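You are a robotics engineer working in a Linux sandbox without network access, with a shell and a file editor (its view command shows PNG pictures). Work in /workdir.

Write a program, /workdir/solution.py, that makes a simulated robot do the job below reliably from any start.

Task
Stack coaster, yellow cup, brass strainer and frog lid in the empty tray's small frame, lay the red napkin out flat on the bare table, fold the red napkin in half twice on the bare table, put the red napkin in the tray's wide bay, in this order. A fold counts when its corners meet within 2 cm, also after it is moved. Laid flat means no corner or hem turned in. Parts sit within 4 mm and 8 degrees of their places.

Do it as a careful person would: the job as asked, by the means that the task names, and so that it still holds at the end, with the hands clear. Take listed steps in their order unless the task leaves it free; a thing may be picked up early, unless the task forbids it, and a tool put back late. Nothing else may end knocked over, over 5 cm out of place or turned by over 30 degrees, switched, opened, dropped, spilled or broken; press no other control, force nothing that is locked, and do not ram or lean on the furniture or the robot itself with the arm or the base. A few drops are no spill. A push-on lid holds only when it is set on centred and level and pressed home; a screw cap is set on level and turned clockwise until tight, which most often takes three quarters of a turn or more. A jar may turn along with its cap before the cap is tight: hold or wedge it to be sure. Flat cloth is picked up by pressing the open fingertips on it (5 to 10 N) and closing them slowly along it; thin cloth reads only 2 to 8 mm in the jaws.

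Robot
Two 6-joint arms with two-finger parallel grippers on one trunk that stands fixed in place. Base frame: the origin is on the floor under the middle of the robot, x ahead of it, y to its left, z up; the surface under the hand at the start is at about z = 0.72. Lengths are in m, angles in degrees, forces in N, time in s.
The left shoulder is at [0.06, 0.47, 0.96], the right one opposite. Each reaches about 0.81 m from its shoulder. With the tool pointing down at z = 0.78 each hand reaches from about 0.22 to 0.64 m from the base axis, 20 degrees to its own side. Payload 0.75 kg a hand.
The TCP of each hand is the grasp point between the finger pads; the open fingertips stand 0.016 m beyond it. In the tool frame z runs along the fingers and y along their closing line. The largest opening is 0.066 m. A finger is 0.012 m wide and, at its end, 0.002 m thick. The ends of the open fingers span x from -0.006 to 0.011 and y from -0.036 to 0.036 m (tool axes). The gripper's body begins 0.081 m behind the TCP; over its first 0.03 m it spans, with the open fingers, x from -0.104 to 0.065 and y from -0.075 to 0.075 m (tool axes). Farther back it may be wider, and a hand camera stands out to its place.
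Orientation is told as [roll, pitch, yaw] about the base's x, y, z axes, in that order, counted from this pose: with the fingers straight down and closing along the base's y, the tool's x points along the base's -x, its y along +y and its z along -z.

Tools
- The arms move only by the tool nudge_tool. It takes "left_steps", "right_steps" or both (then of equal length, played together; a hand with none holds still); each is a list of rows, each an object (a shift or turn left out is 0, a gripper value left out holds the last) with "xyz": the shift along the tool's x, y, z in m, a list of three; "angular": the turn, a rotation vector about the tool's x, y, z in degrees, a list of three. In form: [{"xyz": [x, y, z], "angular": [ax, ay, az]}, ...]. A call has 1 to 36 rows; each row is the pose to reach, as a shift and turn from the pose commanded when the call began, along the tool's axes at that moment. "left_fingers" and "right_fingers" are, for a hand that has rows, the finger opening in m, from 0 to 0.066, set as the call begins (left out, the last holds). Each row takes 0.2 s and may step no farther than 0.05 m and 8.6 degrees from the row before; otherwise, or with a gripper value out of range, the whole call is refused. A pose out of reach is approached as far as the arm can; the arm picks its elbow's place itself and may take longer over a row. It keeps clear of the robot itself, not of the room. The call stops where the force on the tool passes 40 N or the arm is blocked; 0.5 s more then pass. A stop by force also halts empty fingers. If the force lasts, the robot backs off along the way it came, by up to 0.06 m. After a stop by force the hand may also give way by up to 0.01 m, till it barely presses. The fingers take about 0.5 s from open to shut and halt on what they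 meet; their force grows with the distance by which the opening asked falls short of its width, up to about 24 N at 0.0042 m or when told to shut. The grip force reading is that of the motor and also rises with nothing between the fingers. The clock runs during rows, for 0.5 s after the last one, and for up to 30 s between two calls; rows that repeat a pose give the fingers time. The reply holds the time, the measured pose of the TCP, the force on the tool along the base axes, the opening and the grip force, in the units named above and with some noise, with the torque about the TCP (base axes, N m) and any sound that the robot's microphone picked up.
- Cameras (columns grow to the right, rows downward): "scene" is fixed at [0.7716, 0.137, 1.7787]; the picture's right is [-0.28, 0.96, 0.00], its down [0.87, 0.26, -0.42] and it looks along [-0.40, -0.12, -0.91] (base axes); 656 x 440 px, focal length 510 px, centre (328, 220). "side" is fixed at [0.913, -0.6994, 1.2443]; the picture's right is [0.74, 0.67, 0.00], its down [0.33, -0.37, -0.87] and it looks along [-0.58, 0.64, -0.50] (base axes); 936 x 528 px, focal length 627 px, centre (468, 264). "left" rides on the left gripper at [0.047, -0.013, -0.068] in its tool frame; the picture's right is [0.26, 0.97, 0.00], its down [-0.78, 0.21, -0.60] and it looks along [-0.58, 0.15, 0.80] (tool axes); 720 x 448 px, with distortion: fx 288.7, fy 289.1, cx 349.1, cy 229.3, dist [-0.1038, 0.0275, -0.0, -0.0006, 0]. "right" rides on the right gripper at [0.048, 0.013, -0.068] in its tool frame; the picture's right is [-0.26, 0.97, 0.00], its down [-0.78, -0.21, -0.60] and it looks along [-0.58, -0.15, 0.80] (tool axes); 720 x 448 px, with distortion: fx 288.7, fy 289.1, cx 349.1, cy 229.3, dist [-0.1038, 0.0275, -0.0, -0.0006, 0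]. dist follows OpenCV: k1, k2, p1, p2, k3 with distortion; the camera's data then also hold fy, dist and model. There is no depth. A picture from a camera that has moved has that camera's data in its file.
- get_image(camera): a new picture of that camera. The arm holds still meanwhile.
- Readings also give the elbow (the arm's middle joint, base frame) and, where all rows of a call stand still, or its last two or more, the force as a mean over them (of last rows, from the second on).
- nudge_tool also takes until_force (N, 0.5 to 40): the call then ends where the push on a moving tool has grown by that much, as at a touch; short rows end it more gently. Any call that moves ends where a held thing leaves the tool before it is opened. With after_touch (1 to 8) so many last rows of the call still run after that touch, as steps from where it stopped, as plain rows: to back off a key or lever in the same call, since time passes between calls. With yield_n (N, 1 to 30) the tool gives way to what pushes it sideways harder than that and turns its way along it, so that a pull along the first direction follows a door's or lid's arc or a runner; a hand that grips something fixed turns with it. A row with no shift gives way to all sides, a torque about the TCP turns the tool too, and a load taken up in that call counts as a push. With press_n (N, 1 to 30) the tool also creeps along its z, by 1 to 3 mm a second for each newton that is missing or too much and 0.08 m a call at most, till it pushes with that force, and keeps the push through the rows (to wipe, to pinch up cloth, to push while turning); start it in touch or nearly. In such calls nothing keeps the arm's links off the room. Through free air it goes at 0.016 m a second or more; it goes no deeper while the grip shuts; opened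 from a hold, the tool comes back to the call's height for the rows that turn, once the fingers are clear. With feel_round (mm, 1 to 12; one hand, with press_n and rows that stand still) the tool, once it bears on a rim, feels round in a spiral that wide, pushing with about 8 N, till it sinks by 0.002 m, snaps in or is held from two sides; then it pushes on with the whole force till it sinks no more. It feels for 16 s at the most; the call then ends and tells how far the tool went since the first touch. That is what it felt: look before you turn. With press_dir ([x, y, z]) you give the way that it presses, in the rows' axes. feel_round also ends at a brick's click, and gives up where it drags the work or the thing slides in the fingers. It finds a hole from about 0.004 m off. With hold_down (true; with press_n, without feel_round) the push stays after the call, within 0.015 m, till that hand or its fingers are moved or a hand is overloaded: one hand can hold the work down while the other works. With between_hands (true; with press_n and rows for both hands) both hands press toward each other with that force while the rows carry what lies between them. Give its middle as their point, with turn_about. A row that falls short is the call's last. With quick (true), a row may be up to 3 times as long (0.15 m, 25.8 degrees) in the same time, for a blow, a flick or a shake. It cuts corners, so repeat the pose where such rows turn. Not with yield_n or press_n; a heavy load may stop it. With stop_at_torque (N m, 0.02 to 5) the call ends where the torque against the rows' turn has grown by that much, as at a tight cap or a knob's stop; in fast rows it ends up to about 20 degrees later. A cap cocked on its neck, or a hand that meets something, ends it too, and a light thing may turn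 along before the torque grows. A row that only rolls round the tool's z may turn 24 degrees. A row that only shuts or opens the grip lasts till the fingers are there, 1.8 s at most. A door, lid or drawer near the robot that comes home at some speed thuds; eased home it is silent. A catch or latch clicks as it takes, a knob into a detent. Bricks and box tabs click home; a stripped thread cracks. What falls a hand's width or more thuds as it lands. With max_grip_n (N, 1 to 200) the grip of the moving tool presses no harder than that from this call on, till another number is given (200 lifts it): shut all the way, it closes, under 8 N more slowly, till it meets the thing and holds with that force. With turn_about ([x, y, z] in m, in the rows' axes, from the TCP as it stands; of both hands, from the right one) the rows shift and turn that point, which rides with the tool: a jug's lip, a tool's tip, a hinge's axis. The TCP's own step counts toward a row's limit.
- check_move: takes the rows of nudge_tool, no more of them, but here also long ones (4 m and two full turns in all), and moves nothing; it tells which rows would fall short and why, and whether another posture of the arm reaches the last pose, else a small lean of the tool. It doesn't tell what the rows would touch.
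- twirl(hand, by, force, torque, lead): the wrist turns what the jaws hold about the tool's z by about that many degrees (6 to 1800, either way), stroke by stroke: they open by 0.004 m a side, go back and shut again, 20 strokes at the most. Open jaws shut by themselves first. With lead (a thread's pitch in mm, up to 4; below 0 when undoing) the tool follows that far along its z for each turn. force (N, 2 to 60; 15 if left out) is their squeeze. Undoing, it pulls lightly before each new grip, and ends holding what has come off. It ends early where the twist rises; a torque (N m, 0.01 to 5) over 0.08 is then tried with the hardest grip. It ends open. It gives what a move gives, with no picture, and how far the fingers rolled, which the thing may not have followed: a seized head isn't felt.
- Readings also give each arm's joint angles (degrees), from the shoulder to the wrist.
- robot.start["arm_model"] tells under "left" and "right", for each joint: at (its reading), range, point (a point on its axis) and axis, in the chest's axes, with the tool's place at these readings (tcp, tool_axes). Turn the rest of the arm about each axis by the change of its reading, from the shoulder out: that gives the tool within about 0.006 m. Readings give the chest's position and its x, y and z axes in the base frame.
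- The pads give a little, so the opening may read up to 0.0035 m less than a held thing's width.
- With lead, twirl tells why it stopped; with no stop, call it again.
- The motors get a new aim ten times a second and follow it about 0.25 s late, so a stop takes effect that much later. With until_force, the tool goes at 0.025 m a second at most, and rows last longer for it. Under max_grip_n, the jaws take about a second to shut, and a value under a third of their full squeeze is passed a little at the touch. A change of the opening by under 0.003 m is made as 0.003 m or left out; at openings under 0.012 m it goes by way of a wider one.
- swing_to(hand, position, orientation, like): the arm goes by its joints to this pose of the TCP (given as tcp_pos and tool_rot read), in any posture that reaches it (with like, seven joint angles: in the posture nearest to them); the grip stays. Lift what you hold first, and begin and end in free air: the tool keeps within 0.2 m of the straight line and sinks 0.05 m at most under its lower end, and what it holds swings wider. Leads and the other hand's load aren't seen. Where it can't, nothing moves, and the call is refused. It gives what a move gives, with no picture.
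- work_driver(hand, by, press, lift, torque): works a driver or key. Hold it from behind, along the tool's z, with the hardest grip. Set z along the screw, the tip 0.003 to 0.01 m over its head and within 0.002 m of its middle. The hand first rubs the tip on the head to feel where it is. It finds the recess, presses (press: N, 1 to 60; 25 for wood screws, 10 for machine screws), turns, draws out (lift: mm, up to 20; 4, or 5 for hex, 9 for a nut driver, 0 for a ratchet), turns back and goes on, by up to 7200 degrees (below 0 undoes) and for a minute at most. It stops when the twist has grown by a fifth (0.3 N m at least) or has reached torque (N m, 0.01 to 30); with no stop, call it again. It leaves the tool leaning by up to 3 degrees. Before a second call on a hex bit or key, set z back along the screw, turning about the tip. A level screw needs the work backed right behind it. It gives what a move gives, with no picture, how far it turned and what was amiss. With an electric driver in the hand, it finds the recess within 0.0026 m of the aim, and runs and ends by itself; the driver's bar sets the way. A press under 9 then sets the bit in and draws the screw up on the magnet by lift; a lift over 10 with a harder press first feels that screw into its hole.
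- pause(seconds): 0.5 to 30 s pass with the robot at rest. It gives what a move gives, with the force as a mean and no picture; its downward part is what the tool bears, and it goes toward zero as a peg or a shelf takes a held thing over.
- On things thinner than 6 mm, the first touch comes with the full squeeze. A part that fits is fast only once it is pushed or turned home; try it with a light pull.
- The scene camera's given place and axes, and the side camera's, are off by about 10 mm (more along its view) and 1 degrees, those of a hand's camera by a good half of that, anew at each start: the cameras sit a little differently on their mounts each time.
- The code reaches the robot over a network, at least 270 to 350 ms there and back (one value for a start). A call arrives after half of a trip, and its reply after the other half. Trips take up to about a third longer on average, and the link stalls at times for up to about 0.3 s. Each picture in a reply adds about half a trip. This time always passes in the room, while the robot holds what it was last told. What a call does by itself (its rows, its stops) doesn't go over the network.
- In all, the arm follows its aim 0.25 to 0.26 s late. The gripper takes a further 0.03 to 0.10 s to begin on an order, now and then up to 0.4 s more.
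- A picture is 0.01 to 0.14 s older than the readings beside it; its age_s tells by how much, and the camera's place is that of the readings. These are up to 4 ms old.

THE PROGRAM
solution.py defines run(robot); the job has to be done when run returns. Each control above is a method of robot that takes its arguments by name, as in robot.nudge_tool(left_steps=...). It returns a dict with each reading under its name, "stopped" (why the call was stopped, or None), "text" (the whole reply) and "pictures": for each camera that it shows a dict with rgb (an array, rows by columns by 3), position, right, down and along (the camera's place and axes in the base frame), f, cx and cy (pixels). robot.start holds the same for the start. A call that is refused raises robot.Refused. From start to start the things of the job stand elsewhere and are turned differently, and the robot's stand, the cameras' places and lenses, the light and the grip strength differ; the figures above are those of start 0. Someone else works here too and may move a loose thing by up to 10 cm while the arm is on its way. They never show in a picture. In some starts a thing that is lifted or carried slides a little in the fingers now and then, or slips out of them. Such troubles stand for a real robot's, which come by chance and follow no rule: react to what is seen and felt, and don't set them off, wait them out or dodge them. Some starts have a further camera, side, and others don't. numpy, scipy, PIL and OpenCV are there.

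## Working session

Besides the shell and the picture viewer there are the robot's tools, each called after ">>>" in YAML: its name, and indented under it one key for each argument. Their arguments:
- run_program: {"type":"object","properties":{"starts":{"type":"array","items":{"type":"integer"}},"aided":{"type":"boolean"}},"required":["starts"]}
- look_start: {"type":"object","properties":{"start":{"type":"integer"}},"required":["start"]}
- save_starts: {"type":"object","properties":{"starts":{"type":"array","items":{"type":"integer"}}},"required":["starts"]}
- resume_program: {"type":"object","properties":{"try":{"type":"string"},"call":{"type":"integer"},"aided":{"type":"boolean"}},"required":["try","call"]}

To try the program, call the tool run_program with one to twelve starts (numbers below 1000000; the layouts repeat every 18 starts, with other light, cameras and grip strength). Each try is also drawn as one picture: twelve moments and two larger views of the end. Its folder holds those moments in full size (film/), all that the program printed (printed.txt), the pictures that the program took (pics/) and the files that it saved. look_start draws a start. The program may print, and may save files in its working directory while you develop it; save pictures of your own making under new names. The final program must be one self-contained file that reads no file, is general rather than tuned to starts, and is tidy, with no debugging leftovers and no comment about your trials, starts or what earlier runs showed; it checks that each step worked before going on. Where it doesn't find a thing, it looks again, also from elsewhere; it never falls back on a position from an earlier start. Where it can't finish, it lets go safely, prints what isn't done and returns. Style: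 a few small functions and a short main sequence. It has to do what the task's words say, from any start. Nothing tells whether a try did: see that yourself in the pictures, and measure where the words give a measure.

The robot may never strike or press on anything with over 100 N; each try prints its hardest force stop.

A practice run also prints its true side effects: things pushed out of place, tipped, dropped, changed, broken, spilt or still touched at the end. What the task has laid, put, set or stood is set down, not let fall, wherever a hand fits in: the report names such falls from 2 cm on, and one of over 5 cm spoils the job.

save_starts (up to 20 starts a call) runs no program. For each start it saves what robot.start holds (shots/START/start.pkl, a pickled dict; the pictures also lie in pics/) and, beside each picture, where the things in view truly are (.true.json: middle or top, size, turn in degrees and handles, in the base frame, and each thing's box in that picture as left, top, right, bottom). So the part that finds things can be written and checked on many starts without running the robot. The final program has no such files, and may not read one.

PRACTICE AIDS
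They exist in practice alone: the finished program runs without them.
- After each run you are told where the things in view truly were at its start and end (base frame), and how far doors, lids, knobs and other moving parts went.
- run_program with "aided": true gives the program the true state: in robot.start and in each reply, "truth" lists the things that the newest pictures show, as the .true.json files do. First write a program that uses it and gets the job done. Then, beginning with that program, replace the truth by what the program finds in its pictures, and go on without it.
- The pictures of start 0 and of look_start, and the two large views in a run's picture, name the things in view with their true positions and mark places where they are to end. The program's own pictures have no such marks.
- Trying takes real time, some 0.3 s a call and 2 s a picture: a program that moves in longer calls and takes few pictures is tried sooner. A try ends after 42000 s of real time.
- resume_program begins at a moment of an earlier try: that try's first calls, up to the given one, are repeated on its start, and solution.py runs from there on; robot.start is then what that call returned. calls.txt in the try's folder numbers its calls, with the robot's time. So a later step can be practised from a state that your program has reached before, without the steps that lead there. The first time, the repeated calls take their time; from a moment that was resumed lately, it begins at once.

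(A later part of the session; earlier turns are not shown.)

```bash
cd /workdir && cat src/d_survey.py src/e_stack.py
```

```text
# ---------------------------------------------------------------- the survey

def park(rig, arms=None):
    """Takes the hands up and out of the scene camera's way."""
    goals = {arm: hand_pose([.16, .22 * side, .97], -70 * side) for arm, side in zip(rig.arms, (1, -1))
             if arm in (arms or rig.arms) and norm(arm.tip - [.16, .22 * side, .97]) > 0.03}
    if goals:
        rig.travel(goals, grip=OPEN)


def find_crate(view):
    """The corner of the tall yellow crate that is nearest to the work, or None."""
    red, yellow, light = np.moveaxis(view.tints - view.mount.wood, -1, 0)
    labels, _ = ndimage.label(ndimage.binary_opening((yellow - 1.5 * red + light.clip(0) / 2 > .4) & (view.clear > 0)))
    sizes = np.bincount(labels[labels > 0], minlength=1)
    if sizes.max() < 1200:
        return None
    pixels = np.argwhere(labels == sizes.argmax())[:, ::-1]
    rim, foot = (np.percentile(view.ground(pixels, height), 0.2, axis=0) for height in (0.31, 0))
    return np.maximum(rim, foot - 0.012)


def find_edge(view):
    """How far ahead the table begins."""
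    points = grid([TRAY.place[0] - .17, DISH.place[1] + .13], TRAY.place - [.085, .15, 0], .003)
    tints = np.median(view.from_above(points)[0], 1) * [3, 3, 1]
    return points[1 + norm(tints[2:] - tints[:-2]).argmax(), 0, 0] + .005


def furnish(room, view, margin):
    """Tells the room where the table's edge, the tray, the dish and the crate are."""
    room.edge = find_edge(view)
    room.put("tray", TRAY.place + UP * .008, [*TRAY.half, .008], TRAY.yaw)
    room.put("dish", DISH.place + UP * .011, [*DISH.half, .011], DISH.yaw)
    corner = find_crate(view)
    if corner is not None:
        room.put("crate", at_height(corner + 0.2, 0.155), np.array([.2, .2, .155]) + margin)


def find_parts(view, parts, low, high):
    """Puts each part where it matches best and no other has been found. Returns those found."""
    view, found = copy.copy(view), []
    view.clear = view.clear.copy()
    for part in parts:
        pose, score = part.spot(view, low, high)
        if score > 0.55:
            part.put(pose)
            found.append(part)
            cv2.fillConvexPoly(view.clear, cv2.convexHull(view.project(apply(pose, part.hull)).astype(np.int32)), 0)
    return found


def first_look(rig):
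    """Finds all things roughly in the scene picture."""
    for attempt in range(3):
        view = rig.look()
        missing = []
        for thing, low, high in ((TRAY, [.2, 0], [.65, .6]), (DISH, [.2, -.6], [.75, 0])):
            pose, score = thing.spot(view, low, high, cell=0.004)
            thing.put(pose)
            missing += [thing] * bool(score < 0.45)
        found = find_parts(view, PARTS, [TRAY.place[0] - .14, DISH.place[1] + .13], TRAY.place + [.35, .02, 0])
        missing += [part for part in PARTS if part not in found]
        if not missing:
            return view
    raise Trouble("cannot find the " + ", ".join(thing.name for thing in missing))


def tour(rig):
    """Pictures of the things from both hands, in many postures."""
    near = sorted((part.place for part in PARTS), key=lambda place: norm(place - rig.right.shoulder))
    tray, dish, middle = TRAY.place, DISH.place, (near[0] + near[1]) / 2
    stops = [((tray, 0, 0, .24), (near[0], 30, 35, .2)),
             ((tray, 35, 0, .15), (middle, 70, 40, .14)),
             ((tray - [0, .06, 0], -20, 15, .1), (near[0], 120, 20, .12)),
             ((tray, -70, -10, .17), (dish, 90, 15, .15)),
             ((near[2], -30, 35, .16), (dish, 0, 0, .2)),
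             ((middle, -100, 30, .13), (dish, -45, 15, .11)),
             ((near[0], -30, 15, .11), (dish, 20, -20, .13))]
    views = []
    for stop in stops:
        rig.travel({arm: aimed(*aim) for arm, aim in zip(rig.arms, stop)}, over=0.09)
        views += [rig.look(arm) for arm in rig.arms]
    return views


def fingertips(arm, views):
    """A term that ties a hand's camera to its open fingertips, which are dark in all its pictures."""
    view = views[0]
    light = np.sort([view.rgb.max(2) for view in views], 0)[-2]
    dark = np.argwhere(ndimage.binary_opening(light < 0.6 * np.exp(arm.wood[2]), np.ones((2, 2))))[:, ::-1]
    tips = np.array([[.006, side * (view.width / 2 + .0005), 0] for side in (-1, 1)])

    def pixels(points):
        return view.project(apply(view.hand, points))

    near = [dark[norm(dark - pixel) < 60] for pixel in pixels(tips)]
    if not all(map(len, near)):
        raise Trouble(f"cannot see the {arm.side} fingertips")
    found = [part[np.argmax(part @ way)] for part, way in zip(near, pixels(tips * [1, .97, 1] + UP * .002) - pixels(tips))]
    return lambda: np.repeat(pixels(tips) - found, 25), arm


def sighting(thing, view):
    """A term that ties a thing to where its colour shows in a picture, or None."""
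    if not view.shows(thing.place, 0.55):
        return None
    pose, score = thing.spot(view, thing.place - .06, thing.place + .06, cell=0.004, yaw=thing.yaw)
    pixel = view.project(pose[:3, 3] + UP * thing.height)
    return (lambda: view.project(thing.place + UP * thing.height) - pixel, view.mount, thing) if score > 0.6 else None


def calibrate(rig, views):
    """Finds the errors of the arms and the cameras, together with the places of the things."""
    unknowns = [*rig.arms, rig.stand, *THINGS]
    tips = [fingertips(arm, [view for view in views if view.mount is arm]) for arm in rig.arms]
    adjust(tips, unknowns, 5)
    sightings = [term for view in views for thing in THINGS if (term := sighting(thing, view))]
    for scale in (12, 5, 2, 2):
        adjust(tips + sightings, unknowns, scale)
    for reach in (16, 16, 12, 12, 10, 8, 8, 6, 6, 5, 4, 4, 3, 3):
        edges = [thing.edges(view, reach) for view in views for thing in THINGS if view.shows(thing.place, 0.55)]
        adjust(tips + [term for term, _ in edges], unknowns, max(reach / 4, 0.6), rounds=2)
    return np.mean([share for _, share in edges])


def survey(rig):
    """Finds all things and calibrates the arms and the cameras on them."""
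    for attempt in range(2):
        park(rig)
        scene = first_look(rig)
        furnish(rig.room, scene, 0.035)
        if calibrate(rig, [scene, *tour(rig)]) > 0.45:
            return furnish(rig.room, scene, 0.003)
    raise Trouble("the cameras do not agree on where the things are")


# ---------------------------------------------------------------- the stack

# Height of the fingertips over a part's foot when it is held, and of its foot over the table in the stack.
GRIP = {COASTER: .0038, CUP: .031, STRAINER: .0235, LID: .0035}
SEAT = {COASTER: .006, CUP: .020, STRAINER: .048, LID: .0735}
# How much of a part's outline shows clearly when it sits in its place.
CLEARLY = {COASTER: .64, CUP: .72, STRAINER: .35, LID: .65}
NO_WAY = 1e4


def seat(part):
    """The part's pose in the stack."""
    return TRAY.pose @ frame(position=[0, -.094, SEAT[part]])


def grip_pose(part, place, yaw, lean):
    sine = np.sin(np.radians(lean))
    return hand_pose(place + UP * (GRIP[part] + .007 * abs(sine)) + toward(yaw) * .006 * sine, yaw, lean)


def easiest(rig, arm, part, pose, lean, slack):
    """The heading at which the arm grips a part in this pose most easily, and what that costs."""
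    outward = heading(pose[:3, 3] - arm.shoulder)
    turns = np.arange(-90, 91, 10) if part.round else np.add.outer([0, 180], [-slack, 0, slack]).ravel()
    yaws = outward + wrap(turns + (0 if part.round else heading(pose[:3, 0]) - outward))
    poses = [shifted(grip_pose(part, pose[:3, 3], yaw, lean), UP * rise) for yaw in yaws for rise in (0, .05)]
    over = rig.room.arm_strain(arm, np.array(poses), OPEN)[1].reshape(len(yaws), -1).max(1)
    costs = 3000 * np.maximum(over + .012, 0) + np.abs(yaws - outward) / 10 + NO_WAY * (over > .003)
    costs += 0 if part.round else 2 * np.abs(wrap(turns, 180))
    return costs.min(), yaws[costs.argmin()]


def plan_grip(rig, part, start, goal):
    """The cost, arm, lean and headings of the best grip to take a part up and set it down at the goal."""
    plans = []
    for arm in rig.arms:
        for lean in range(-40, 56 if part is CUP else 46, 5):
            (cost, take), (more, put) = easiest(rig, arm, part, start, lean, 9), easiest(rig, arm, part, goal, lean, 0)
            plans.append((cost + more + abs(lean - 5) + 20 * (arm is rig.right), arm, lean, take, put))
    return min(plans, key=lambda plan: plan[0])


def mark(rig, part):
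    """Tells the room where a part stands."""
    top = part.hull[:, 2].max() + 0.025 * (part is LID)
    rig.room.put(part.name, part.place + UP * top / 2, [*part.half, top / 2], part.yaw)


def find_again(rig, part):
    """Looks for a part that is not where it was, first with the scene camera, then with the hands'."""
    park(rig)
    for arm in (None, *rig.arms):
        if arm:
            rig.travel({arm: aimed(at_height(TRAY.place + [.12, -.2, 0], 0), heading(TRAY.place - arm.shoulder), 20, .25)})
        view = rig.look(arm)
        if find_parts(view, [part], DISH.place - [.25, .1, 0], TRAY.place + [.38, .2, 0]):
            stacked = norm((part.place - seat(part)[:3, 3])[:2]) < .03
            part.put(shifted(part.pose, UP * (SEAT[part] if stacked else .007) * (rig.room.top_near(part.place, 0) > TABLE)))
            if part.fit([view]) > 0.3:
                return
        park(rig)
    raise Trouble(f"cannot find the {part.name}")


def still_there(part, view):
    """Refines a part's place in a picture. False if it is not to be seen near where it was."""
    before = part.pose
    part.put(before, part.LYING / 6)
    return part.fit([view]) > 0.25 and norm(part.place - before[:3, 3]) < 0.012


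def holds(arm):
    return 0.046 < arm.width < 0.059


def take(rig, arm, part, yaw, lean):
    """Looks at a part on the way down to it, grips and lifts it. False if it had moved or is not held."""
    for rise in (.1, .02 + part.height):
        pose = shifted(grip_pose(part, part.place, yaw, lean), UP * rise)
        rig.travel({arm: pose if rise < .1 else aimed(pose[:3, 3] - UP * rise, yaw, lean, rise)},
                   over=.13 * (rise == .1), grip=OPEN)
        if not still_there(part, rig.look(arm)):
            return False
    goal = {arm: grip_pose(part, part.place, yaw, lean)}
    if rig.move(lifted(goal, .025), speed=0.07) and rig.lower(goal, within=.002):
        rig.stay([arm], grip=0, max_grip_n=22)
    part.in_hand = np.linalg.inv(arm.pose) @ part.pose
    rig.move(lifted(now([arm]), .025), speed=0.06, grip=None if holds(arm) else OPEN)
    return holds(arm)


def in_hand(rig, arm, part):
    """Measures how the part sits in the fingers."""
    part.put(arm.pose @ part.in_hand, part.LOOSE * (1 if part.round else np.array([1, .3, 1, .2, 1, .3])))
    if part.fit([rig.look(arm)], (24, 16, 10, 6, 4, 3)) > 0.25:
        part.in_hand = np.linalg.inv(arm.pose) @ part.pose


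def carry(rig, arm, part, end):
    """Takes the held part low over whatever is in its way, to just above the hand's end pose."""
    way = [now([arm]), *fill([now([arm]), {arm: arm.halfway(arm.pose, end)}, {arm: end}], 0.02, 12)]
    feet = [(station[arm] @ part.in_hand)[:3, 3] for station in way]
    tops = [min(rig.room.top_near(foot, part.half.max() + .035), TABLE + .085) for foot in feet]
    rig.steer(*[lifted(station, top + .018 - foot[2]) for station, foot, top in zip(way, feet, tops)],
              give=(0.003, 10, 10, 5), speed=0.12)


def set_down(rig, arm, part, goal, yaw):
    """Carries the held part to its goal and sets it down there. False if it is lost on the way."""
    def hand(rise):
        spin = yaw + 90 - heading((goal @ np.linalg.inv(part.in_hand))[:3, 1])
        spin = spin if part.round else 180 * round(spin / 180)
        return {arm: shifted(goal @ level([0, 0, 0], spin) @ np.linalg.inv(part.in_hand), UP * rise)}

    carry(rig, arm, part, hand(0)[arm])
    clear = rig.room.top_near(goal[:3, 3], 0) - goal[2, 3]
    for rise in (.024, .012):
        if not holds(arm):
            return False
        rig.move(hand(clear + rise), speed=0.06)
        in_hand(rig, arm, part)
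    for attempt in range(3):
        rig.lower(hand(.002 * (part is LID)), min(clear, .003) + .005, .0008, part.in_hand[:3, 3])
        if norm((arm.pose @ part.in_hand - goal)[:2, 3]) < .0014:
            break
    held = holds(arm)
    part.put(arm.pose @ part.in_hand)
    rig.stay([arm], grip=arm.width + .008)
    rig.move(lifted(now([arm]), .02), speed=0.04)
    rig.move(lifted(now([arm]), .03), grip=OPEN)
    return held


def drag(rig, part, goal):
    """Draws a flat part over the table with shut fingertips."""
    arm = rig.left
    touch = unit(at_height(arm.shoulder - part.place, -TABLE)) * .01 + UP * part.hull[:, 2].max()
    outward, places = heading(part.place - arm.shoulder), np.linspace(part.place, goal[:3, 3], 5)
    way, strain = min((rig.ease([{arm: hand_pose(place + touch, outward + side, 30)} for place in places], HELD, 0)
                       for side in (0, 45, 90)), key=lambda way: max(way[1], .002))
    if strain > Room.MARGIN:
        raise Trouble(f"cannot reach the {part.name}")
    rig.travel({arm: way[0][arm] @ frame(position=[.01, 0, -.07])}, grip=OPEN)
    if still_there(part, rig.look(arm)):
        rig.move(lifted(way[0], .02), lifted(way[0], .003), grip=0, speed=0.04)
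        rig.press(arm, 4, 4)
        rig.move(*[lifted(station, arm.tip[2] - way[0][arm][2, 3]) for station in way[1:]], speed=0.04, **arm.pressing(4))
        rig.steer(lifted(now([arm]), .04), speed=0.08)


def bring_nearer(rig, part):
    """Moves a part that no hand can take to the stack to a free spot from which one can."""
    options = []
    for way in range(90, 300, 30):
        for distance in np.arange(.025, .23, .025):
            goal = shifted(part.pose, toward(way) * distance)
            if max(rig.room.top_near(point, .012) for point in apply(goal, part.hull[4::9])) == TABLE:
                cost = plan_grip(rig, part, goal, seat(part))[0] + 200 * distance
                options.append((cost + (plan_grip(rig, part, part.pose, goal)[0] if part.round else 0), goal))
            elif not part.round:
                break
    cost, goal = min(options, key=lambda option: option[0], default=(NO_WAY, None))
    if cost >= NO_WAY:
        raise Trouble(f"cannot reach the {part.name}")
    if part.round:
        shift(rig, part, goal, *plan_grip(rig, part, part.pose, goal)[1:])
    else:
        drag(rig, part, goal)


def shift(rig, part, goal, arm, lean, taken, put):
    park(rig, [other for other in rig.arms if other is not arm])
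    return take(rig, arm, part, taken, lean) and set_down(rig, arm, part, goal, put)


def seated(rig, arm, part, within):
    """Measures a part on the stack from two sides, and tells whether it sits in its place."""
    goal, views = seat(part), []
    outward = heading(goal[:3, 3] - arm.shoulder)
    for side in (-45, 35):
        rig.travel({arm: aimed(goal[:3, 3] + UP * part.height, outward + side, 0, .085)}, over=0)
        views.append(rig.look(arm))
    TRAY.put(TRAY.pose, TRAY.LYING / 4)
    TRAY.fit([view.without(part) for view in views])
    sway = .12 if part is CUP else .005
    part.put(seat(part), np.array([.003, .003, .001, sway, sway, .03]))
    clear = part.fit(views, (8, 5, 4, 3)) > CLEARLY[part]
    if clear and norm(part.error[:2]) < within and norm(part.error[3:5]) < .056 and abs(part.error[5]) < .02:
        return True
    guesses = []
    for by in [0 * UP] + [toward(way) * far for way in range(0, 360, 60) for far in (.007, .015)]:
        part.put(shifted(seat(part), by), part.LOOSE * [1, 1, .3, 1, 1, 1])
        guesses.append((part.fit(views), part.pose))
    part.put(max(guesses, key=lambda guess: guess[0])[1])
    return False


def stack(rig, part):
    """Puts one part on the stack."""
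    for other in PARTS:
        mark(rig, other)
    del rig.room.boxes[part.name]
    for attempt in range(8):
        cost, *plan = plan_grip(rig, part, part.pose, seat(part))
        if cost >= NO_WAY:
            bring_nearer(rig, part)
        if cost >= NO_WAY or not shift(rig, part, seat(part), *plan):
            find_again(rig, part)
        elif seated(rig, plan[0], part, .0028 + .0002 * attempt):
            return mark(rig, part)
    raise Trouble(f"the {part.name} does not sit in its place")
```

```bash
cd /workdir && cat src/f_cloth.py src/g_lay.py
```

```text
# ---------------------------------------------------------------- seeing and gripping the napkin

SIDE = 0.268                 # length of a hem as it lies
HOLD = 0.121                 # half the distance between two hands that hold a hem by its corners


class Outline:
    """The napkin's outline in a square area of a picture, taken to lie at a height over the table."""

    def __init__(self, view, middle, half, height=0.003):
        cell = max(0.0007, half / 280)
        points = grid(middle[:2] - half, middle[:2] + half, cell, height)
        tints, seen = view.from_above(points)
        red = ndimage.binary_opening(seen & (tints[..., 0] - tints[..., 1] > .4))
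        rims = cv2.findContours(red.astype(np.uint8), cv2.RETR_EXTERNAL, cv2.CHAIN_APPROX_NONE)[0]
        rim = max(rims, key=cv2.contourArea, default=np.zeros((1, 1, 2), np.int32))
        column, row = rim[:, 0].T
        run = np.r_[0, np.cumsum(norm(np.diff(points[row, column], axis=0)))]
        even = np.searchsorted(run, np.arange(0, run[-1] + 1e-6, 0.001)).clip(0, len(run) - 1)
        self.rim = points[row, column][even]
        self.real = ndimage.binary_erosion(seen, iterations=4)[row, column][even]
        self.area = cv2.contourArea(rim) * cell ** 2

    def tips(self, span=22, widest=125):
        """Its corners, each a point and the heading into the cloth, as judged over span mm of rim."""
        back, ahead = (unit(np.roll(self.rim, step, 0) - self.rim) for step in (span, -span))
        sharp = np.where(np.cross(ahead, back)[:, 2] > 0, dot(back, ahead), -1)
        peaks = (sharp == ndimage.maximum_filter1d(sharp, 2 * span, mode="wrap")) & (sharp > np.cos(np.radians(widest)))
        found = []
        for index in np.flatnonzero(peaks & ndimage.minimum_filter1d(self.real, span, mode="wrap")):
            near, inward = np.take(self.rim, index + np.arange(-6, 7), 0, mode="wrap"), back[index] + ahead[index]
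            found.append((near[np.argmin(near @ inward)], heading(inward)))
        return found

    def tip_near(self, point, within, **options):
        """The corner that is nearest to a point, or None."""
        near = [tip for tip in self.tips(**options) if norm((tip[0] - point)[:2]) < within]
        return min(near, key=lambda tip: norm((tip[0] - point)[:2]), default=None)

    def corners(self, yaw):
        """Its outermost points near left, near right, far right and far left, as seen along a heading."""
        return np.array([self.rim[np.argmax(self.rim @ toward(yaw + 135 + 90 * k))] for k in range(4)])


def overview(rig, arms=None):
    """The napkin's outline in the scene picture, with these hands (or both) out of the way."""
    park(rig, arms)
    return Outline(rig.look(), np.array([rig.room.edge + .2, TRAY.place[1] - .3]), 0.5)


def pinch_pose(tip, inward, bite, yaw, lean):
    """The fingertips on the table either side of a corner, reaching in from its tip as far as the bite."""
    pose = hand_pose([0, 0, 0], yaw, lean)
    end = apply(pose, np.outer(np.linspace(-.006, .011, 18), [1, 0, 0]))
    low = end[:, 2].min()
    return shifted(pose, at_height(tip + toward(inward) * (bite - max(end[end[:, 2] < low + .003] @ toward(inward))), -low))


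def stance(rig, arm, tip, inward, width=0.05, bite=0.023, lean=10, outward=False):
    """What the easiest pinch of a corner costs, and its pose as a function of the corner's place."""
    options = [(2 * abs(turn_) + abs(tilt - lean), inward + 180 * outward + turn_, tilt)
               for turn_ in range(-30, 31, 5) for tilt in range(-20, 51, 5)]
    poses = np.array([pinch_pose(tip, inward, bite, yaw, tilt) for _, yaw, tilt in options])
    over = rig.room.arm_strain(arm, poses, width)[1].max(1)
    brink = poses[:, 0, 3] - np.abs(poses[:, 0, 1]) * width / 2 < rig.room.edge
    costs = np.array([cost for cost, *_ in options]) + 3000 * np.maximum(over + .003, 0) + NO_WAY * (brink | (over > .005))
    return costs.min(), lambda place: pinch_pose(place, inward, bite, *options[costs.argmin()][1:])


def has_cloth(*arms):
    return all(.0006 < arm.width < .012 for arm in arms)


def close_ups(rig, corners, width):
    """Looks at a corner with each hand, and returns where they truly are; None if one is not there."""
    rig.travel({arm: aimed(at_height(tip, 0), yaw, -5, .08) for arm, (tip, yaw) in corners.items()}, over=.1, grip=width)
    found = {arm: Outline(rig.look(arm), tip, .07).tip_near(tip, .03) for arm, (tip, _) in corners.items()}
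    return found if all(found.values()) else None


def sweep(rig, goals, width):
    """Sets the open fingertips on the table and shuts them on the cloth between them."""
    rig.steer(lifted(goals, .03), give=(0.003, 10, 10, 5), grip=width, max_grip_n=200)
    rig.lower(goals, hover=.014, within=.002)
    for arm in goals:
        rig.press(arm, 6, 3)
        arm.floor = np.clip(arm.tip[2] - goals[arm][2, 3] + .001, -.005, .002)
        rig.press(arm, 6, 2, grip=0)
    return has_cloth(*goals)


def pinch_corners(rig, corners):
    """Takes a corner of a single layer in each hand."""
    found = close_ups(rig, {arm: (tip, heading(stance(rig, arm, tip, inward)[1](tip)[:3, 1]) - 90)
                            for arm, (tip, inward) in corners.items()}, 0.05)
    if found is None:
        return False
    plans = {arm: stance(rig, arm, found[arm][0], corners[arm][1]) for arm in found}
    return all(cost < NO_WAY for cost, _ in plans.values()) and sweep(
        rig, {arm: pose(found[arm][0]) for arm, (_, pose) in plans.items()}, 0.05)


def let_go(rig, arms, width=0.045):
    rig.stay(arms, grip=width)
    rig.steer(lifted(now(arms), .05), give=FREE, speed=0.08)


def hem(rig, middle, yaw, ahead, height, lean=10, half=HOLD):
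    """Both hands holding a hem across a heading, ahead of a point and at a height."""
    return {arm: hand_pose(at_height(middle + toward(yaw) * ahead + toward(yaw + 90) * half * sign, height + arm.floor),
                           yaw - 45 * sign, lean) for arm, sign in zip(rig.arms, (1, -1))}


# ---------------------------------------------------------------- laying the napkin out

def lay_site(room):
    """Where the middle of the flat napkin's near hem is to lie."""
    x = max(room.edge + .03, .29)
    free = [y for y in np.arange(DISH.place[1], TRAY.place[1], .005)
            if room.bare([at_height([x + ahead, y], 0) for ahead in np.arange(0, SIDE, .02)], 0.005)]
    margin = min(SIDE / 2 + .05, (free[-1] - free[0]) / 2)
    return at_height([x, np.clip(0, free[0] + margin, free[-1] - margin)], 0)


def draw_out(rig):
    """Pinches the napkin in the dish near a corner, and draws it out over the table."""
    arm, outward = rig.right, DISH.yaw + 135
    rig.travel({arm: aimed(DISH.place + toward(outward) * .06, outward, 0, .12)}, grip=.04, max_grip_n=200)
    rim = Outline(rig.look(arm), DISH.place + toward(outward) * .07, .07, .027).rim
    tip = rim[np.argmax(rim @ toward(outward))]
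    goal = rig.ease([{arm: hand_pose(at_height(tip - toward(outward) * .04, .008), outward)}], LEVEL, .04)[0][0]
    rig.move(lifted(goal, .05))
    rig.lower(goal, hover=.035, within=.002)
    rig.press(arm, 7, 4)
    rig.press(arm, 7, 2, grip=0)
    if not has_cloth(arm):
        return let_go(rig, [arm])
    x = max(rig.room.edge + .19, DISH.place[0] - .05)
    end = at_height([x, min(TRAY.place[1] - .25, arm.shoulder[1] + np.sqrt(.68 ** 2 - (x - arm.shoulder[0]) ** 2))], .01)
    start = arm.tip
    rig.steer(lifted(now([arm]), .05), {arm: hand_pose(at_height(.7 * start + .3 * end, .055), 115, 10)},
              {arm: hand_pose(end + [0, -.03, .03], 95, 32)}, {arm: hand_pose(end, 95, 35)}, speed=0.1, free=False)
    rig.press(arm, 5, 3)
    rig.press(arm, 5, 1, grip=.05)
    rig.steer(lifted(now([arm]), .08), give=FREE)


def flat_corners(outline):
    """The napkin's corners if it lies flat, else None."""
    corners = outline.corners(wrap(cv2.minAreaRect(outline.rim[:, :2].astype(np.float32))[2], 90))
    sides, diagonals = (norm(corners - np.roll(corners, step, 0)) for step in (1, 2))
    return corners if sides.min() > .25 and diagonals.min() > .36 and outline.area > .066 else None


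def take_near_corner(rig, arm, tips, slant):
    """Pinches the corner that lies nearest to the robot, favouring one side by slant."""
    tips = [tip for tip in tips if rig.room.top_near(tip[0], .02) == TABLE and stance(rig, arm, *tip)[0] < NO_WAY]
    return bool(tips) and pinch_corners(rig, {arm: min(tips, key=lambda tip: tip[0] @ [1, -slant, 0])})


def spread(rig, site):
    """Lifts the napkin by the two held corners and lays it down from its far hem to the site."""
    rig.steer(hem(rig, site, 0, .08, .15), hem(rig, site, 0, .2, .31, 35), hem(rig, site, 0, .295, .30, 45),
              give=(0.003, 15, 20, 15), free=False)
    rig.steer(*[hem(rig, site, 0, *station) for station in ((.29, .245, 45), (.205, .215, 35), (.125, .16, 20),
                                                            (.055, .08), (.012, .025))],
              give=(0.002, 15, 20, 15), speed=0.1, free=False)
    rig.steer(hem(rig, site, 0, .002, .006), speed=0.06, free=False)


def lay_out(rig):
    """Lays the napkin out flat and returns its corners."""
    left, right = rig.arms
    site = lay_site(rig.room)
    for attempt in range(6):
        outline = overview(rig)
        if flat_corners(outline) is not None:
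            return flat_corners(outline)
        if outline.area < .035:
            draw_out(rig)
            continue
        if take_near_corner(rig, left, outline.tips(), .5):
            rig.steer(lifted(now([left]), .035), {left: hem(rig, site - [0, .045, 0], 0, .025, .035)[left]}, speed=0.1)
            tips = [tip for tip in overview(rig, [right]).tips() if .17 < norm(tip[0] - left.tip) < .3]
            if take_near_corner(rig, right, tips, -.5) and has_cloth(left):
                rig.steer(lifted(now([right]), .04), speed=0.08)
                spread(rig, site)
        let_go(rig, rig.arms)
    raise Trouble("the napkin does not lie flat")
```

```bash
cd /workdir && cat src/h_fold.py; cat dev/st.py dev/log1.py dev/x11.py dev/x14.py dev/x15.py
```

```text
# ---------------------------------------------------------------- folding the napkin
P = {}


class Strip:
    """A frame along the open edge of the once folded napkin, from near to far; mirrored if side is -1."""

    def __init__(self, origin, yaw, side):
        self.origin, self.yaw, self.side = at_height(origin, 0), yaw, side
        self.along, self.across = toward(yaw), toward(self.heading(90))

    def heading(self, yaw):
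        return self.yaw + self.side * yaw

    def at(self, along, across, height=0.0):
        return self.origin + self.along * along + self.across * across + UP * height

    def arms(self, rig):
        """The arm on the open side and the arm on the crease's side."""
        return rig.arms[::self.side]

    def local(self, points):
        return (points - self.origin) @ np.c_[self.along, self.across]


def plan_strip(rig):
    """The place for the first fold from which the hands reach all further steps most easily."""
    def cost(strip):
        opener, creaser = strip.arms(rig)
        reaches = [(opener, .255, -.15, .62, .76), (opener, .255, -.014, .55, .69), (opener, .134, 0, .55, .66),
                   (creaser, .014, .06, .62, .76), (creaser, .014, -.014, .55, .69), (creaser, .134, -.13, .55, .66),
                   (creaser, .225, -.13, .58, .69)]
        return sum((max(0, norm((strip.at(along, across) - arm.shoulder)[:2]) - easy) / (hard - easy)) ** 2
                   for arm, along, across, easy, hard in reaches) + ((strip.yaw * strip.side - 20) / 60) ** 2

    def fits(strip):
        edges = [[strip.at(along, across) for along in np.linspace(0, SIDE, 9)] for across in (0, -SIDE / 2, .055)]
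        return (strip.at(0, 0)[0] > .26 and rig.room.bare(edges[0] + edges[1], .035)
                and max(rig.room.top_near(point, .005) for point in edges[2]) == TABLE)

    strips = [Strip([x, y], yaw, side) for x in rig.room.edge + np.arange(.037, .14, .012) for yaw in range(-45, 46, 5)
              for y in np.arange(DISH.place[1] + .1, TRAY.place[1] - .16, .012) for side in (1, -1)]
    strip = next(filter(fits, sorted(strips, key=cost)), None)
    if strip is None:
        raise Trouble("no room on the table to fold the napkin")
    return strip


def hang_and_land(rig, start, strip):
    """Lifts the held hem, turns it to the strip and draws the napkin's lower half onto the table there."""
    middle, yaw = strip.at(SIDE / 2, 0), strip.heading(-90)
    first, last = start + [.05, 0, 0], middle - toward(yaw) * .06
    turning = [hem(rig, first + (last - first) * [share, share ** 2, 0], yaw * share, 0, .29)
               for share in np.linspace(1 / 6, 1, 6)]
    rig.steer(lifted(now(rig.arms), .04), hem(rig, start, 0, .03, .18), *turning, give=(0.002, 15, 20, 15), free=False)
    rig.steer(hem(rig, middle, yaw, -.055, .27, half=HOLD + P.get('pull', .007)), give=(0.001, 15, 20, 15), speed=0.05, free=False)
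    half = norm(rig.left.tip - rig.right.tip) / 2 - P.get('slack', 0)
    rig.steer(*[hem(rig, middle, yaw, *station, half) for station in ((-.05, .245, 10), (0, .22, 10), (.07, .195, -20))],
              give=(0.001, 15, 20, 15), speed=0.1)
    return half


def lower_corners(rig, guesses, within):
    """The corners that lie on the table under the hands, each from the nearest camera that shows it."""
    views, found = [rig.look(arm) for arm in (*rig.arms, None)], []
    for guess in guesses:
        tips = (Outline(view, guess, within + .03, .002).tip_near(guess, within, span=16, widest=115)
                for view in sorted(views, key=lambda view: norm(view.pose[:3, 3] - guess)))
        found.append(next(filter(None, tips), [guess])[0])
    return np.array(found)


def fold_once(rig, corners):
    """Folds the flat napkin in half and returns the strip's frame."""
    strip, yaw = plan_strip(rig), heading(corners[0] - corners[1]) - 90
    if not pinch_corners(rig, {rig.left: (corners[0], yaw - 45), rig.right: (corners[1], yaw + 45)}):
        return None
    half = hang_and_land(rig, corners[:2].mean(0), strip)
    ends = [strip.at(SIDE, 0), strip.origin][::strip.side]
    for within, way in ((.06, [(.09, .18, 0), (.16, .09, 10), (.133, .105, 10)]), (.06, [(.093, .095, 0), (.05, .068, -15)]),
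                        (.025, [(.031, .043, 0), (P.get('s1', .012), P.get('z1', .014), 10)])):
        ends = lower_corners(rig, ends, within)
        rig.steer(*[hem(rig, ends.mean(0), heading(ends[0] - ends[1]) - 90, *station, half) for station in way], speed=within + .01)
    let_go(rig, rig.arms)
    far, near = ends[::strip.side]
    return Strip(near, heading(far - near), strip.side)


def long_sides(rig, strip, along):
    """The rim of the long side next to each hand, in the strip's frame, as seen from over this place along it."""
    sides = dict(zip(strip.arms(rig), (1, -1)))
    rig.travel({arm: aimed(strip.at(along, (sign - 1) * .065), strip.heading(-90 * sign), 10, .09)
                for arm, sign in sides.items()}, over=.07, grip=.06)
    rims = {}
    for arm, sign in sides.items():
        outline = Outline(rig.look(arm), strip.at(along, -.065), .12, .0035 - .0015 * sign)
        rim = strip.local(outline.rim[outline.real])
        rims[arm] = rim[sign * (rim[:, 1] + .065) > .025]
    return rims


def rim_points(strip, rim, middle, spread):
    """Two points on a long side's rim, this far either way from a place along it."""
    near = [rim[np.abs(rim[:, 0] - along) < .006] for along in (middle - spread, middle + spread)]
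    if not all(map(len, near)):
        raise Trouble("the folded napkin is not where it was laid")
    return np.array([strip.at(*np.median(part, 0), .002) for part in near])


def middles(rig, strip):
    """For each hand, two points on the rim of its long side, evenly about the middle."""
    near, far, between_ = (long_sides(rig, strip, along) for along in (.015, SIDE - .015, SIDE / 2))
    found, HAS['ends'] = {}, []
    for arm, sign in zip(strip.arms(rig), (1, -1)):
        ends = [max(rim[arm], key=lambda point: point @ [way, .3 * sign], default=[0])[0] for rim, way in ((near, -1), (far, 1))]
        found[arm] = rim_points(strip, between_[arm], np.mean(ends) + P.get('mid', .008), .027)
        HAS['ends'].append(mm(ends))
    return found


def rim_pose(strip, sign, points, inset, lean):
    """A hand that leans in over a long side, with the lowest corners of its fingertips just inside two points."""
    inward = heading(points[1] - points[0]) - 90 * sign * strip.side
    return hand_pose(points.mean(0) + toward(inward) * inset, inward, lean) @ frame(position=[-.011, 0, 0])


def press_crease(rig, strip, points):
    """Presses the strip's crease flat."""
    arm = strip.arms(rig)[1]
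    for along in (0, -.09, .09):
        goal = {arm: rim_pose(strip, -1, points + unit(points[1] - points[0]) * along, .005, 15)}
        rig.steer(lifted(goal, .035), give=LEVEL, grip=.045)
        rig.steer(goal, give=LEVEL, speed=0.04, free=False)
        rig.press(arm, 10, 4)
        rig.steer(lifted(goal, .035))


def land(rig, arm, goal):
    """Presses the open fingertips on the cloth, again and again until they are centred on the goal."""
    aim = goal
    for attempt in range(4):
        rig.move(lifted({arm: aim}, .03))
        rig.move({arm: aim}, speed=0.04, free=False)
        rig.press(arm, P.get('f', 10), 3)
        miss = (arm.tip - goal[:3, 3]) * [1, 1, 0]
        if abs(miss @ goal[:3, 1]) < .0012 and norm(miss) < .003:
            break
        aim = shifted(aim, -miss)


def pinch_middle(rig, strip, sides):
    """Pinches the strip's middle line at either end. Only a wide pinch well inside the hems takes both layers."""
    opener, creaser = strip.arms(rig)
    goals = rig.ease([{opener: rim_pose(strip, 1, sides[opener], P.get('in', .022), 27),
                       creaser: rim_pose(strip, -1, sides[creaser], P.get('inc', .008), 27)}], (0, 0, 15, 2), OPEN)[0][0]
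    rig.move(lifted(goals, .03), grip=.064, max_grip_n=200)
    for arm in goals:
        land(rig, arm, goals[arm])
    for width in (.04, .02):
        rig.stay(rig.arms, 2, grip=width, **opener.pressing(P.get('f', 10)))
    rig.stay(rig.arms, 1, grip=0, **(opener.pressing(6) if P.get('fin') else {}))
    return has_cloth(opener, creaser)


def lane(room, side):
    """The point where the second fold is laid down, after a draw toward the robot."""
    x = max(room.edge + .05, .31)
    free = [y for y in np.arange(-.2, .2, .005) if room.bare([at_height([x + ahead, y], 0) for ahead in (0, .1, .2)], .045)]
    return at_height([x, np.clip(.03 * (side < 0), free[0] + .06, free[-1] - .06)], 0)


def fold_again(rig, strip, sides=None):
    """Lifts the strip by its middle and draws it onto the table doubled. Returns the open corner."""
    if sides is None:
        press_crease(rig, strip, rim_points(strip, long_sides(rig, strip, SIDE / 2)[strip.arms(rig)[1]], SIDE / 2, .08))
        sides = middles(rig, strip)
        save(rig, 'once', strip=(strip.origin, strip.yaw, strip.side), sides=[sides[arm] for arm in rig.arms])
    if not pinch_middle(rig, strip, sides):
        return None
    held, end = now(rig.arms), lane(rig.room, strip.side)
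    line = rig.left.tip - rig.right.tip
    start = level(at_height(rig.right.tip + line / 2, 0), heading(line) - 90)

    def hands(ahead, height, tilt):
        moved = {arm: level(end + [ahead, 0, height]) @ np.linalg.inv(start) @ pose for arm, pose in held.items()}
        return {arm: nudged(pose, [0, 0, 0, 0, -np.radians(tilt), 0]) for arm, pose in moved.items()}

    rig.steer(lifted(held, .05), lifted(held, .14), speed=0.08)
    rig.steer(hands(.22, .15, 10), hands(.22, .125, 10), speed=0.1)
    rig.steer(hands(.165, .095, 10), hands(.11, .08, 15), hands(.055, .055, 20), hands(0, .02, 25), speed=0.06)
    rig.stay(rig.arms, grip=.025)
    rig.steer({arm: shifted(arm.pose, [-.005, 0, .03]) for arm in rig.arms}, speed=0.05)
    rig.steer(lifted(now(rig.arms), .05), give=FREE)
    return end + [.115, .07 * strip.side, 0]


def open_corner(rig, guess, outward):
    """Where the outermost hems at the folded napkin's open corner meet, as the left hand sees it."""
    rig.travel({rig.left: aimed(at_height(guess, 0), outward, -5, .09)}, over=.1, grip=.064)
    outline = Outline(rig.look(rig.left), guess, .08, .006)
    rim = outline.rim[outline.real]
    if outline.area < .001:
        raise Trouble("the folded napkin is not where it was laid")
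    rim = rim[norm(rim - rim[np.argmax(rim @ toward(outward))]) < .045]
    return at_height(sum(way * max(rim @ way) for way in (toward(outward + 45), toward(outward - 45))), 0)


def lift_packet(rig, guess, outward):
    """Gathers the four corners in the left hand and lifts the folded napkin by them."""
    arm, corner = rig.left, open_corner(rig, guess, outward)
    if not sweep(rig, {arm: stance(rig, arm, corner, outward + 180, .064, P.get('bite', .034), 0, True)[1](corner)}, .064):
        return False
    grip, inward = arm.pose, -toward(outward)
    rig.steer(*[{arm: shifted(grip, UP * rise + inward * back)} for rise, back in ((.04, 0), (.13, .03), (.22, .07))],
              free=False)
    return has_cloth(arm)


def lay_packet(rig, corner, yaw):
    """Draws the hanging napkin down along a heading, so that its open corner comes to lie at this point."""
    arm = rig.left

    def hand(back, height, lean):
        return {arm: hand_pose(corner - toward(yaw) * back + UP * height, yaw, lean)}

    rig.steer(hand(.21, .22, 0), free=False)
    rig.steer(hand(.2, .17, 0), hand(.16, .145, 15), hand(.095, .115, 15), hand(.033, .055, 25), speed=0.1, free=False)
    rig.steer(hand(0, .012, 25), speed=0.05)
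    held = has_cloth(arm)
    let_go(rig, [arm], .04)
    return held


def gather(rig, guess, outward):
    """Evens the folded napkin's corners: lifts it by them and lays it on the table again."""
    park(rig, [rig.right])
    return lift_packet(rig, guess, outward) and lay_packet(rig, at_height(guess, 0), outward)


def stow(rig, guess, outward):
    """Lays the folded napkin in the tray's wide bay."""
    corner, yaw = apply(TRAY.pose, [.066, -.022, .007]), TRAY.yaw - 45
    if not lift_packet(rig, guess, outward):
        return False
    rig.steer(lifted(now([rig.left]), .09), {rig.left: hand_pose(corner - toward(yaw) * .12 + UP * .31, yaw, 15)}, free=False)
    return lay_packet(rig, corner, yaw)
# ---- states and cloth logging
def skey(r): return f"/workdir/states/{r['t']:.1f}_{r['left_joint angles'][0]:.0f}_{r['right_joint angles'][1]:.0f}.pkl"
def save(rig,tag,**extra):
    R=SPY[0]; rig.stay(rig.arms); M=(*rig.arms,rig.stand)
    pickle.dump(dict(err=[a.error for a in M],poses=[th.pose for th in THINGS],boxes=rig.room.boxes,edge=rig.room.edge,woods=[a.wood for a in M],model=R.start['arm_model'],n=R.n,tag=tag,extra=extra,floor=[a.floor for a in rig.arms],play=[a.play for a in rig.arms],sent=[a.sent for a in rig.arms]),open(skey(R.last),'wb'))
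    log('RES state',tag,R.n)
def begin(robot,force=None):
    R=Spy(robot); SPY.append(R)
    if R.start['t']<1: return R,Rig(R),None,{}
    import glob
    key=lambda f:np.array([float(x) for x in f.split('/')[-1][:-4].split('_')])
    fs=sorted(glob.glob('/workdir/states/*.pkl'),key=lambda f:np.abs(key(f)-key(skey(R.start))).sum())
    if force: fs=glob.glob(f'/workdir/states/{force}*.pkl')
    log('state file',fs[0],skey(R.start))
    S=pickle.load(open(fs[0],'rb')); R.start=dict(R.start); R.start['arm_model']=S['model']; rig=Rig(R); R.n=S['n']
    for a,e,w in zip((*rig.arms,rig.stand),S['err'],S['woods']): a.error,a.wood=e,w
    for th,p in zip(THINGS,S['poses']): th.put(p)
    for a,p,s in zip(rig.arms,S.get('play',[]),S.get('sent',[])):
        if not force: a.play,a.sent=p,s
    for a,f in zip(rig.arms,S.get('floor',[])): a.floor=f
    rig.room.boxes,rig.room.edge=S['boxes'],S['edge']
    return R,rig,S['tag'],S['extra']
HAS={}
def tc(pic=True):
    """true corners in the model's frame"""
    R=SPY[0]
    if pic:
        if HAS.get('side',True):
            try: R.get_image(camera='side')
            except Exception: HAS['side']=False; R.n-=0
        if not HAS.get('side',True): R.get_image(camera='scene')
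    if 'red napkin' not in R.T: return np.zeros((4,3))
    g=(TRAY.place-tfoot(TRAY))*[1,1,0]
    return np.array(R.T['red napkin']['own_corners'])+np.nan_to_num(g)
def tn(): t=SPY[0].T.get('red napkin',{}); return t.get('lies_open'),t.get('top_z')
def sloc(st,v): v=np.asarray(v); return mm([v@st.along,v@st.across,v[2]])
def nearest(c,p): return int(np.argmin(norm((c-p)[:,:2])))
def wide(c): return int(max(norm(a-b) for a in c for b in c)*1000)
def h_draw(r,rig): c=tc(); log('RES draw',mm(c),tn())
wrapfn('draw_out',h_draw)
def h_over(r,rig,arms=None):
    c=tc(False); log('RES  overview area',round(r.area,4),'tips',[(nearest(c,t[0]),mm(t[0]-c[nearest(c,t[0])])[:2],round(t[1])) for t in r.tips()],tn())
wrapfn('overview',h_over)
def h_close(r,rig,corners,w):
    c=tc(False); log('RES  close',r and [(a.side[0],nearest(c,t[0]),mm(t[0]-c[nearest(c,t[0])]),round(t[1])) for a,t in r.items()])
wrapfn('close_ups',h_close)
def h_sweep(r,rig,goals,w):
    c=tc(); log('RES  sweep',r,[(a.side[0],a.width,show(g),mm(a.tip-g[:3,3]),[mm((p-a.tip)@a.pose[:3,:3]) for p in c if norm(p-a.tip)<.05]) for a,g in goals.items()])
wrapfn('sweep',h_sweep)
def h_spread(r,rig,site): c=tc(); log('RES spread',sides(c),tn())
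wrapfn('spread',h_spread)
def h_lay(r,rig): c=tc(False); log('RES laid',mm(norm(r-np.roll(r,1,0))),mm(norm(r-np.roll(r,2,0))[:2]),'true',*sides(c),tn(),[mm(p-c[nearest(c,p)])[:2] for p in r])
wrapfn('lay_out',h_lay)
def h_plan(r,rig): log('RES strip',r.origin[:2],r.yaw,r.side); HAS['strip']=r
wrapfn('plan_strip',h_plan)
def h_hang(r,rig,start,st): c=tc(); log('RES half',round(r,4),[a.width for a in rig.arms])
wrapfn('hang_and_land',h_hang)
def h_lower(r,rig,g,w):
    c=tc(False); st=HAS['strip']; log('RES lower',[(sloc(st,p-st.origin)[:2],sloc(st,p-c[nearest(c,p)])[:2],'SAME'*int(norm(p-q)<1e-9)) for p,q in zip(r,g)]); HAS['low']=[nearest(c,p) for p in r]
wrapfn('lower_corners',h_lower)
TOPS=[]
def top(view,st,h=.003):
    a,c=np.meshgrid(np.arange(-.03,.31,.0006),np.arange(.04,-.18,-.0006)); pts=st.origin+a[...,None]*st.along+c[...,None]*st.across+UP*h
    im=sample(view.rgb,view.project(pts)).copy()
    for x in np.arange(0,.3,.05): cv2.line(im,(int((x+.03)/.0006),0),(int((x+.03)/.0006),400),(0,255,0),1)
    for y in np.arange(0,-.16,-.05): cv2.line(im,(0,int((.04-y)/.0006)),(600,int((.04-y)/.0006)),(0,255,0),1)
    TOPS.append(im); cv2.imwrite(f'top{len(TOPS)}.png',im[...,::-1])
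def order4(st,c):
    i=np.argsort(c@st.along); n=sorted(i[:2],key=lambda k:c[k,2]); f=sorted(i[2:],key=lambda k:c[k,2]); return [n[1],n[0],f[0],f[1]]
def rel(st,c,o): return [sloc(st,p-o) for p in c]
def h_f1(r,rig,corners):
    if r is None: return log('RES F1 none')
    c=tc(); out=[]
    for b in HAS['low'][::-r.side]:
        t=min((i for i in range(4) if i not in HAS['low']),key=lambda i:norm(c[i]-c[b])); out.append((sloc(r,c[b]-r.origin),sloc(r,c[t]-c[b])))
    log('RES F1 (bottom, top-bottom) near',*out[0],'far',*out[1],round(r.yaw))
wrapfn('fold_once',h_f1)
def h_sides(r,rig,st):
    c=tc(False); HAS.setdefault('o',order4(st,c)); log('RES sides',[sloc(st,p.mean(0)-st.origin)[:2] for p in r.values()],HAS.get('ends'),rel(st,c[HAS['o']],st.origin))
wrapfn('middles',h_sides)
def h_mid(r,rig,st,sd): O,C=st.arms(rig); rig.look(O); c=tc(); HAS.setdefault('o',order4(st,c)); log('RES middle',r,O.width,C.width,sloc(st,O.tip-sd[O].mean(0)),sloc(st,C.tip-sd[C].mean(0)),rel(st,c[HAS['o']],O.tip))
wrapfn('pinch_middle',h_mid)
def h_f2(r,rig,st,sd=None):
    if r is None: return log('RES F2 none')
    c=tc(); fl=Strip([0,0],0,st.side); log('RES F2',wide(c),rel(fl,c[HAS['o']],at_height(c.mean(0),0)),sloc(fl,c.mean(0)-r))
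    park(rig); top(rig.look(),Strip(c.mean(0)-[.2,0,0],0,st.side))
wrapfn('fold_again',h_f2)
def dg(c,o,yaw): return mm((c[HAS['o']]-o)@level([0,0,0],yaw)[:3,:3])
def h_oc(r,rig,g,out): c=tc(False); log('RES  corner',mm(r-g)[:2],dg(c,r,out))
wrapfn('open_corner',h_oc)
def h_lp(r,rig,corner,yaw): c=tc(); log('RES PACKET',r,wide(c),dg(c,corner,yaw),tn())
wrapfn('lay_packet',h_lp)
def h_stow(r,rig,tip,out): park(rig); rig.look(); c=tc(); log('RES STOW',r,wide(c),mm(c[np.argsort(c[:,2])]-apply(TRAY.pose,[0,.044,0])))
wrapfn('stow',h_stow)

def DBG(rig,st,name):
    O,C=st.arms(rig); rig.look(O); c=tc(); HAS.setdefault('o',order4(st,c)); log('RES',name,O.width,C.width,sloc(st,O.tip-st.origin),sloc(st,C.tip-st.origin),rel(st,c[HAS['o']],st.origin))
def variant(robot):
    r=np.random.default_rng(int(robot.start['pictures']['scene']['rgb'].sum())); return dict(fin=int(r.integers(2)))
def run(robot):
    global HOLD
    P.update(popq() if robot.start['t']>1 else {}); STOP=P.get('stop')
    if robot.start['t']<1: P.update(variant(robot)); log('RES P',P)
    R,rig,tag,X=begin(robot,P.get('force'))
    try:
        if tag is None:
            survey(rig)
            for p in PARTS: stack(rig,p)
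            park(rig); rig.look(); log('RES final',[trel(p)[:2] for p in PARTS]); tag='stacked'; save(rig,tag)
        if tag=='stacked' and STOP!=tag:
            X['corners']=lay_out(rig); tag='laid'; save(rig,tag,**X)
        if tag=='laid' and STOP!=tag:
            st=fold_once(rig,X['corners'])
            if st is None: raise Trouble('f1')
            X['strip']=(st.origin,st.yaw,st.side); tag='once'; save(rig,tag,**X)
        if tag=='once' and STOP!=tag:
            st=Strip(*X['strip']); X['far']=fold_again(rig,st,X.get('sides') and dict(zip(rig.arms,X['sides'])))
            if X['far'] is None: raise Trouble('f2')
            tag='twice'; save(rig,tag,**X)
        if tag=='twice' and STOP!=tag:
            st=Strip(*X['strip'])
            if not gather(rig,X['far'],45*st.side): raise Trouble('gather')
            tag='even'; save(rig,tag,**X)
        if tag=='even' and STOP!=tag:
            st=Strip(*X['strip']); stow(rig,X['far'],45*st.side); save(rig,'stowed',**X)
    except Trouble as e: log('RES Trouble',e); tc()
    except Exception: log('RES Error',traceback.format_exc()[-600:])
    dump(R)
def run(robot):
    P.update(popq())
    R,rig,tag,X=begin(robot,P.get('force')); arm=rig.right
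    try:
        px,py=P['pick']; hd=DISH.yaw+P.get('hd',90)
        spot=apply(DISH.pose,[px,py,.008])
        goal=rig.ease([{arm:hand_pose(spot,hd)}],LEVEL,.04)[0][0]
        rig.travel(lifted(goal,.07),grip=P.get('w',.06),max_grip_n=P.get('g',12))
        rig.lower(goal,hover=.035,within=.002); rig.press(arm,6,3); rig.press(arm,6,1,grip=0)
        log('RES pinch',arm.width,mm(arm.tip-spot))
        site=lay_site(rig.room); H=P.get('H',.24)
        def hand(ahead,h,lean=0): return {arm:hand_pose(site+[ahead,0,h],0,lean)}
        rig.steer(lifted(now([arm]),H),speed=.1,free=False); log('RES a',mm(tc()-arm.tip))
        rig.steer(hand(-.03,H),free=False); c=tc(); log('RES b',mm(c-arm.tip))
        L=P.get('L') or np.mean(norm(c[1:3]-arm.tip))-.02
        rig.steer(hand(-.02,L),hand(.03,L-.035,10),hand(.1,L-.06,20),speed=.08,free=False); log('RES c',round(L,3),mm(tc()-arm.tip))
        rig.steer(hand(.17,.06,30),hand(.175,.015,30),speed=.08,free=False)
        rig.stay([arm],grip=.045); rig.steer(lifted(now([arm]),.08),give=FREE)
        overview(rig); log('RES d',mm(tc()-site))
    except Trouble as e: log('RES Trouble',e); tc()
    except Exception: log('RES Error',traceback.format_exc()[-600:])
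    dump(R)
def run(robot):
    P.update(popq())
    R,rig,tag,X=begin(robot,P.get('force'))
    try:
        o=overview(rig); c=tc(False); i,j=P.get('pair',(0,1))
        if not pinch_corners(rig,{rig.left:o.tip_near(c[i],.03),rig.right:o.tip_near(c[j],.03)}): raise Trouble('pinch')
        rig.steer(lifted(now(rig.arms),.04),speed=.08); spread(rig,lay_site(rig.room)); let_go(rig,rig.arms)
        o=overview(rig); c=tc(); log('RES flat',flat_corners(o) is not None,*sides(c),tn(),mm(c[:,2]-TABLE))
    except Trouble as e: log('RES Trouble',e); tc()
    except Exception: log('RES Error',traceback.format_exc()[-600:])
    dump(R)
```

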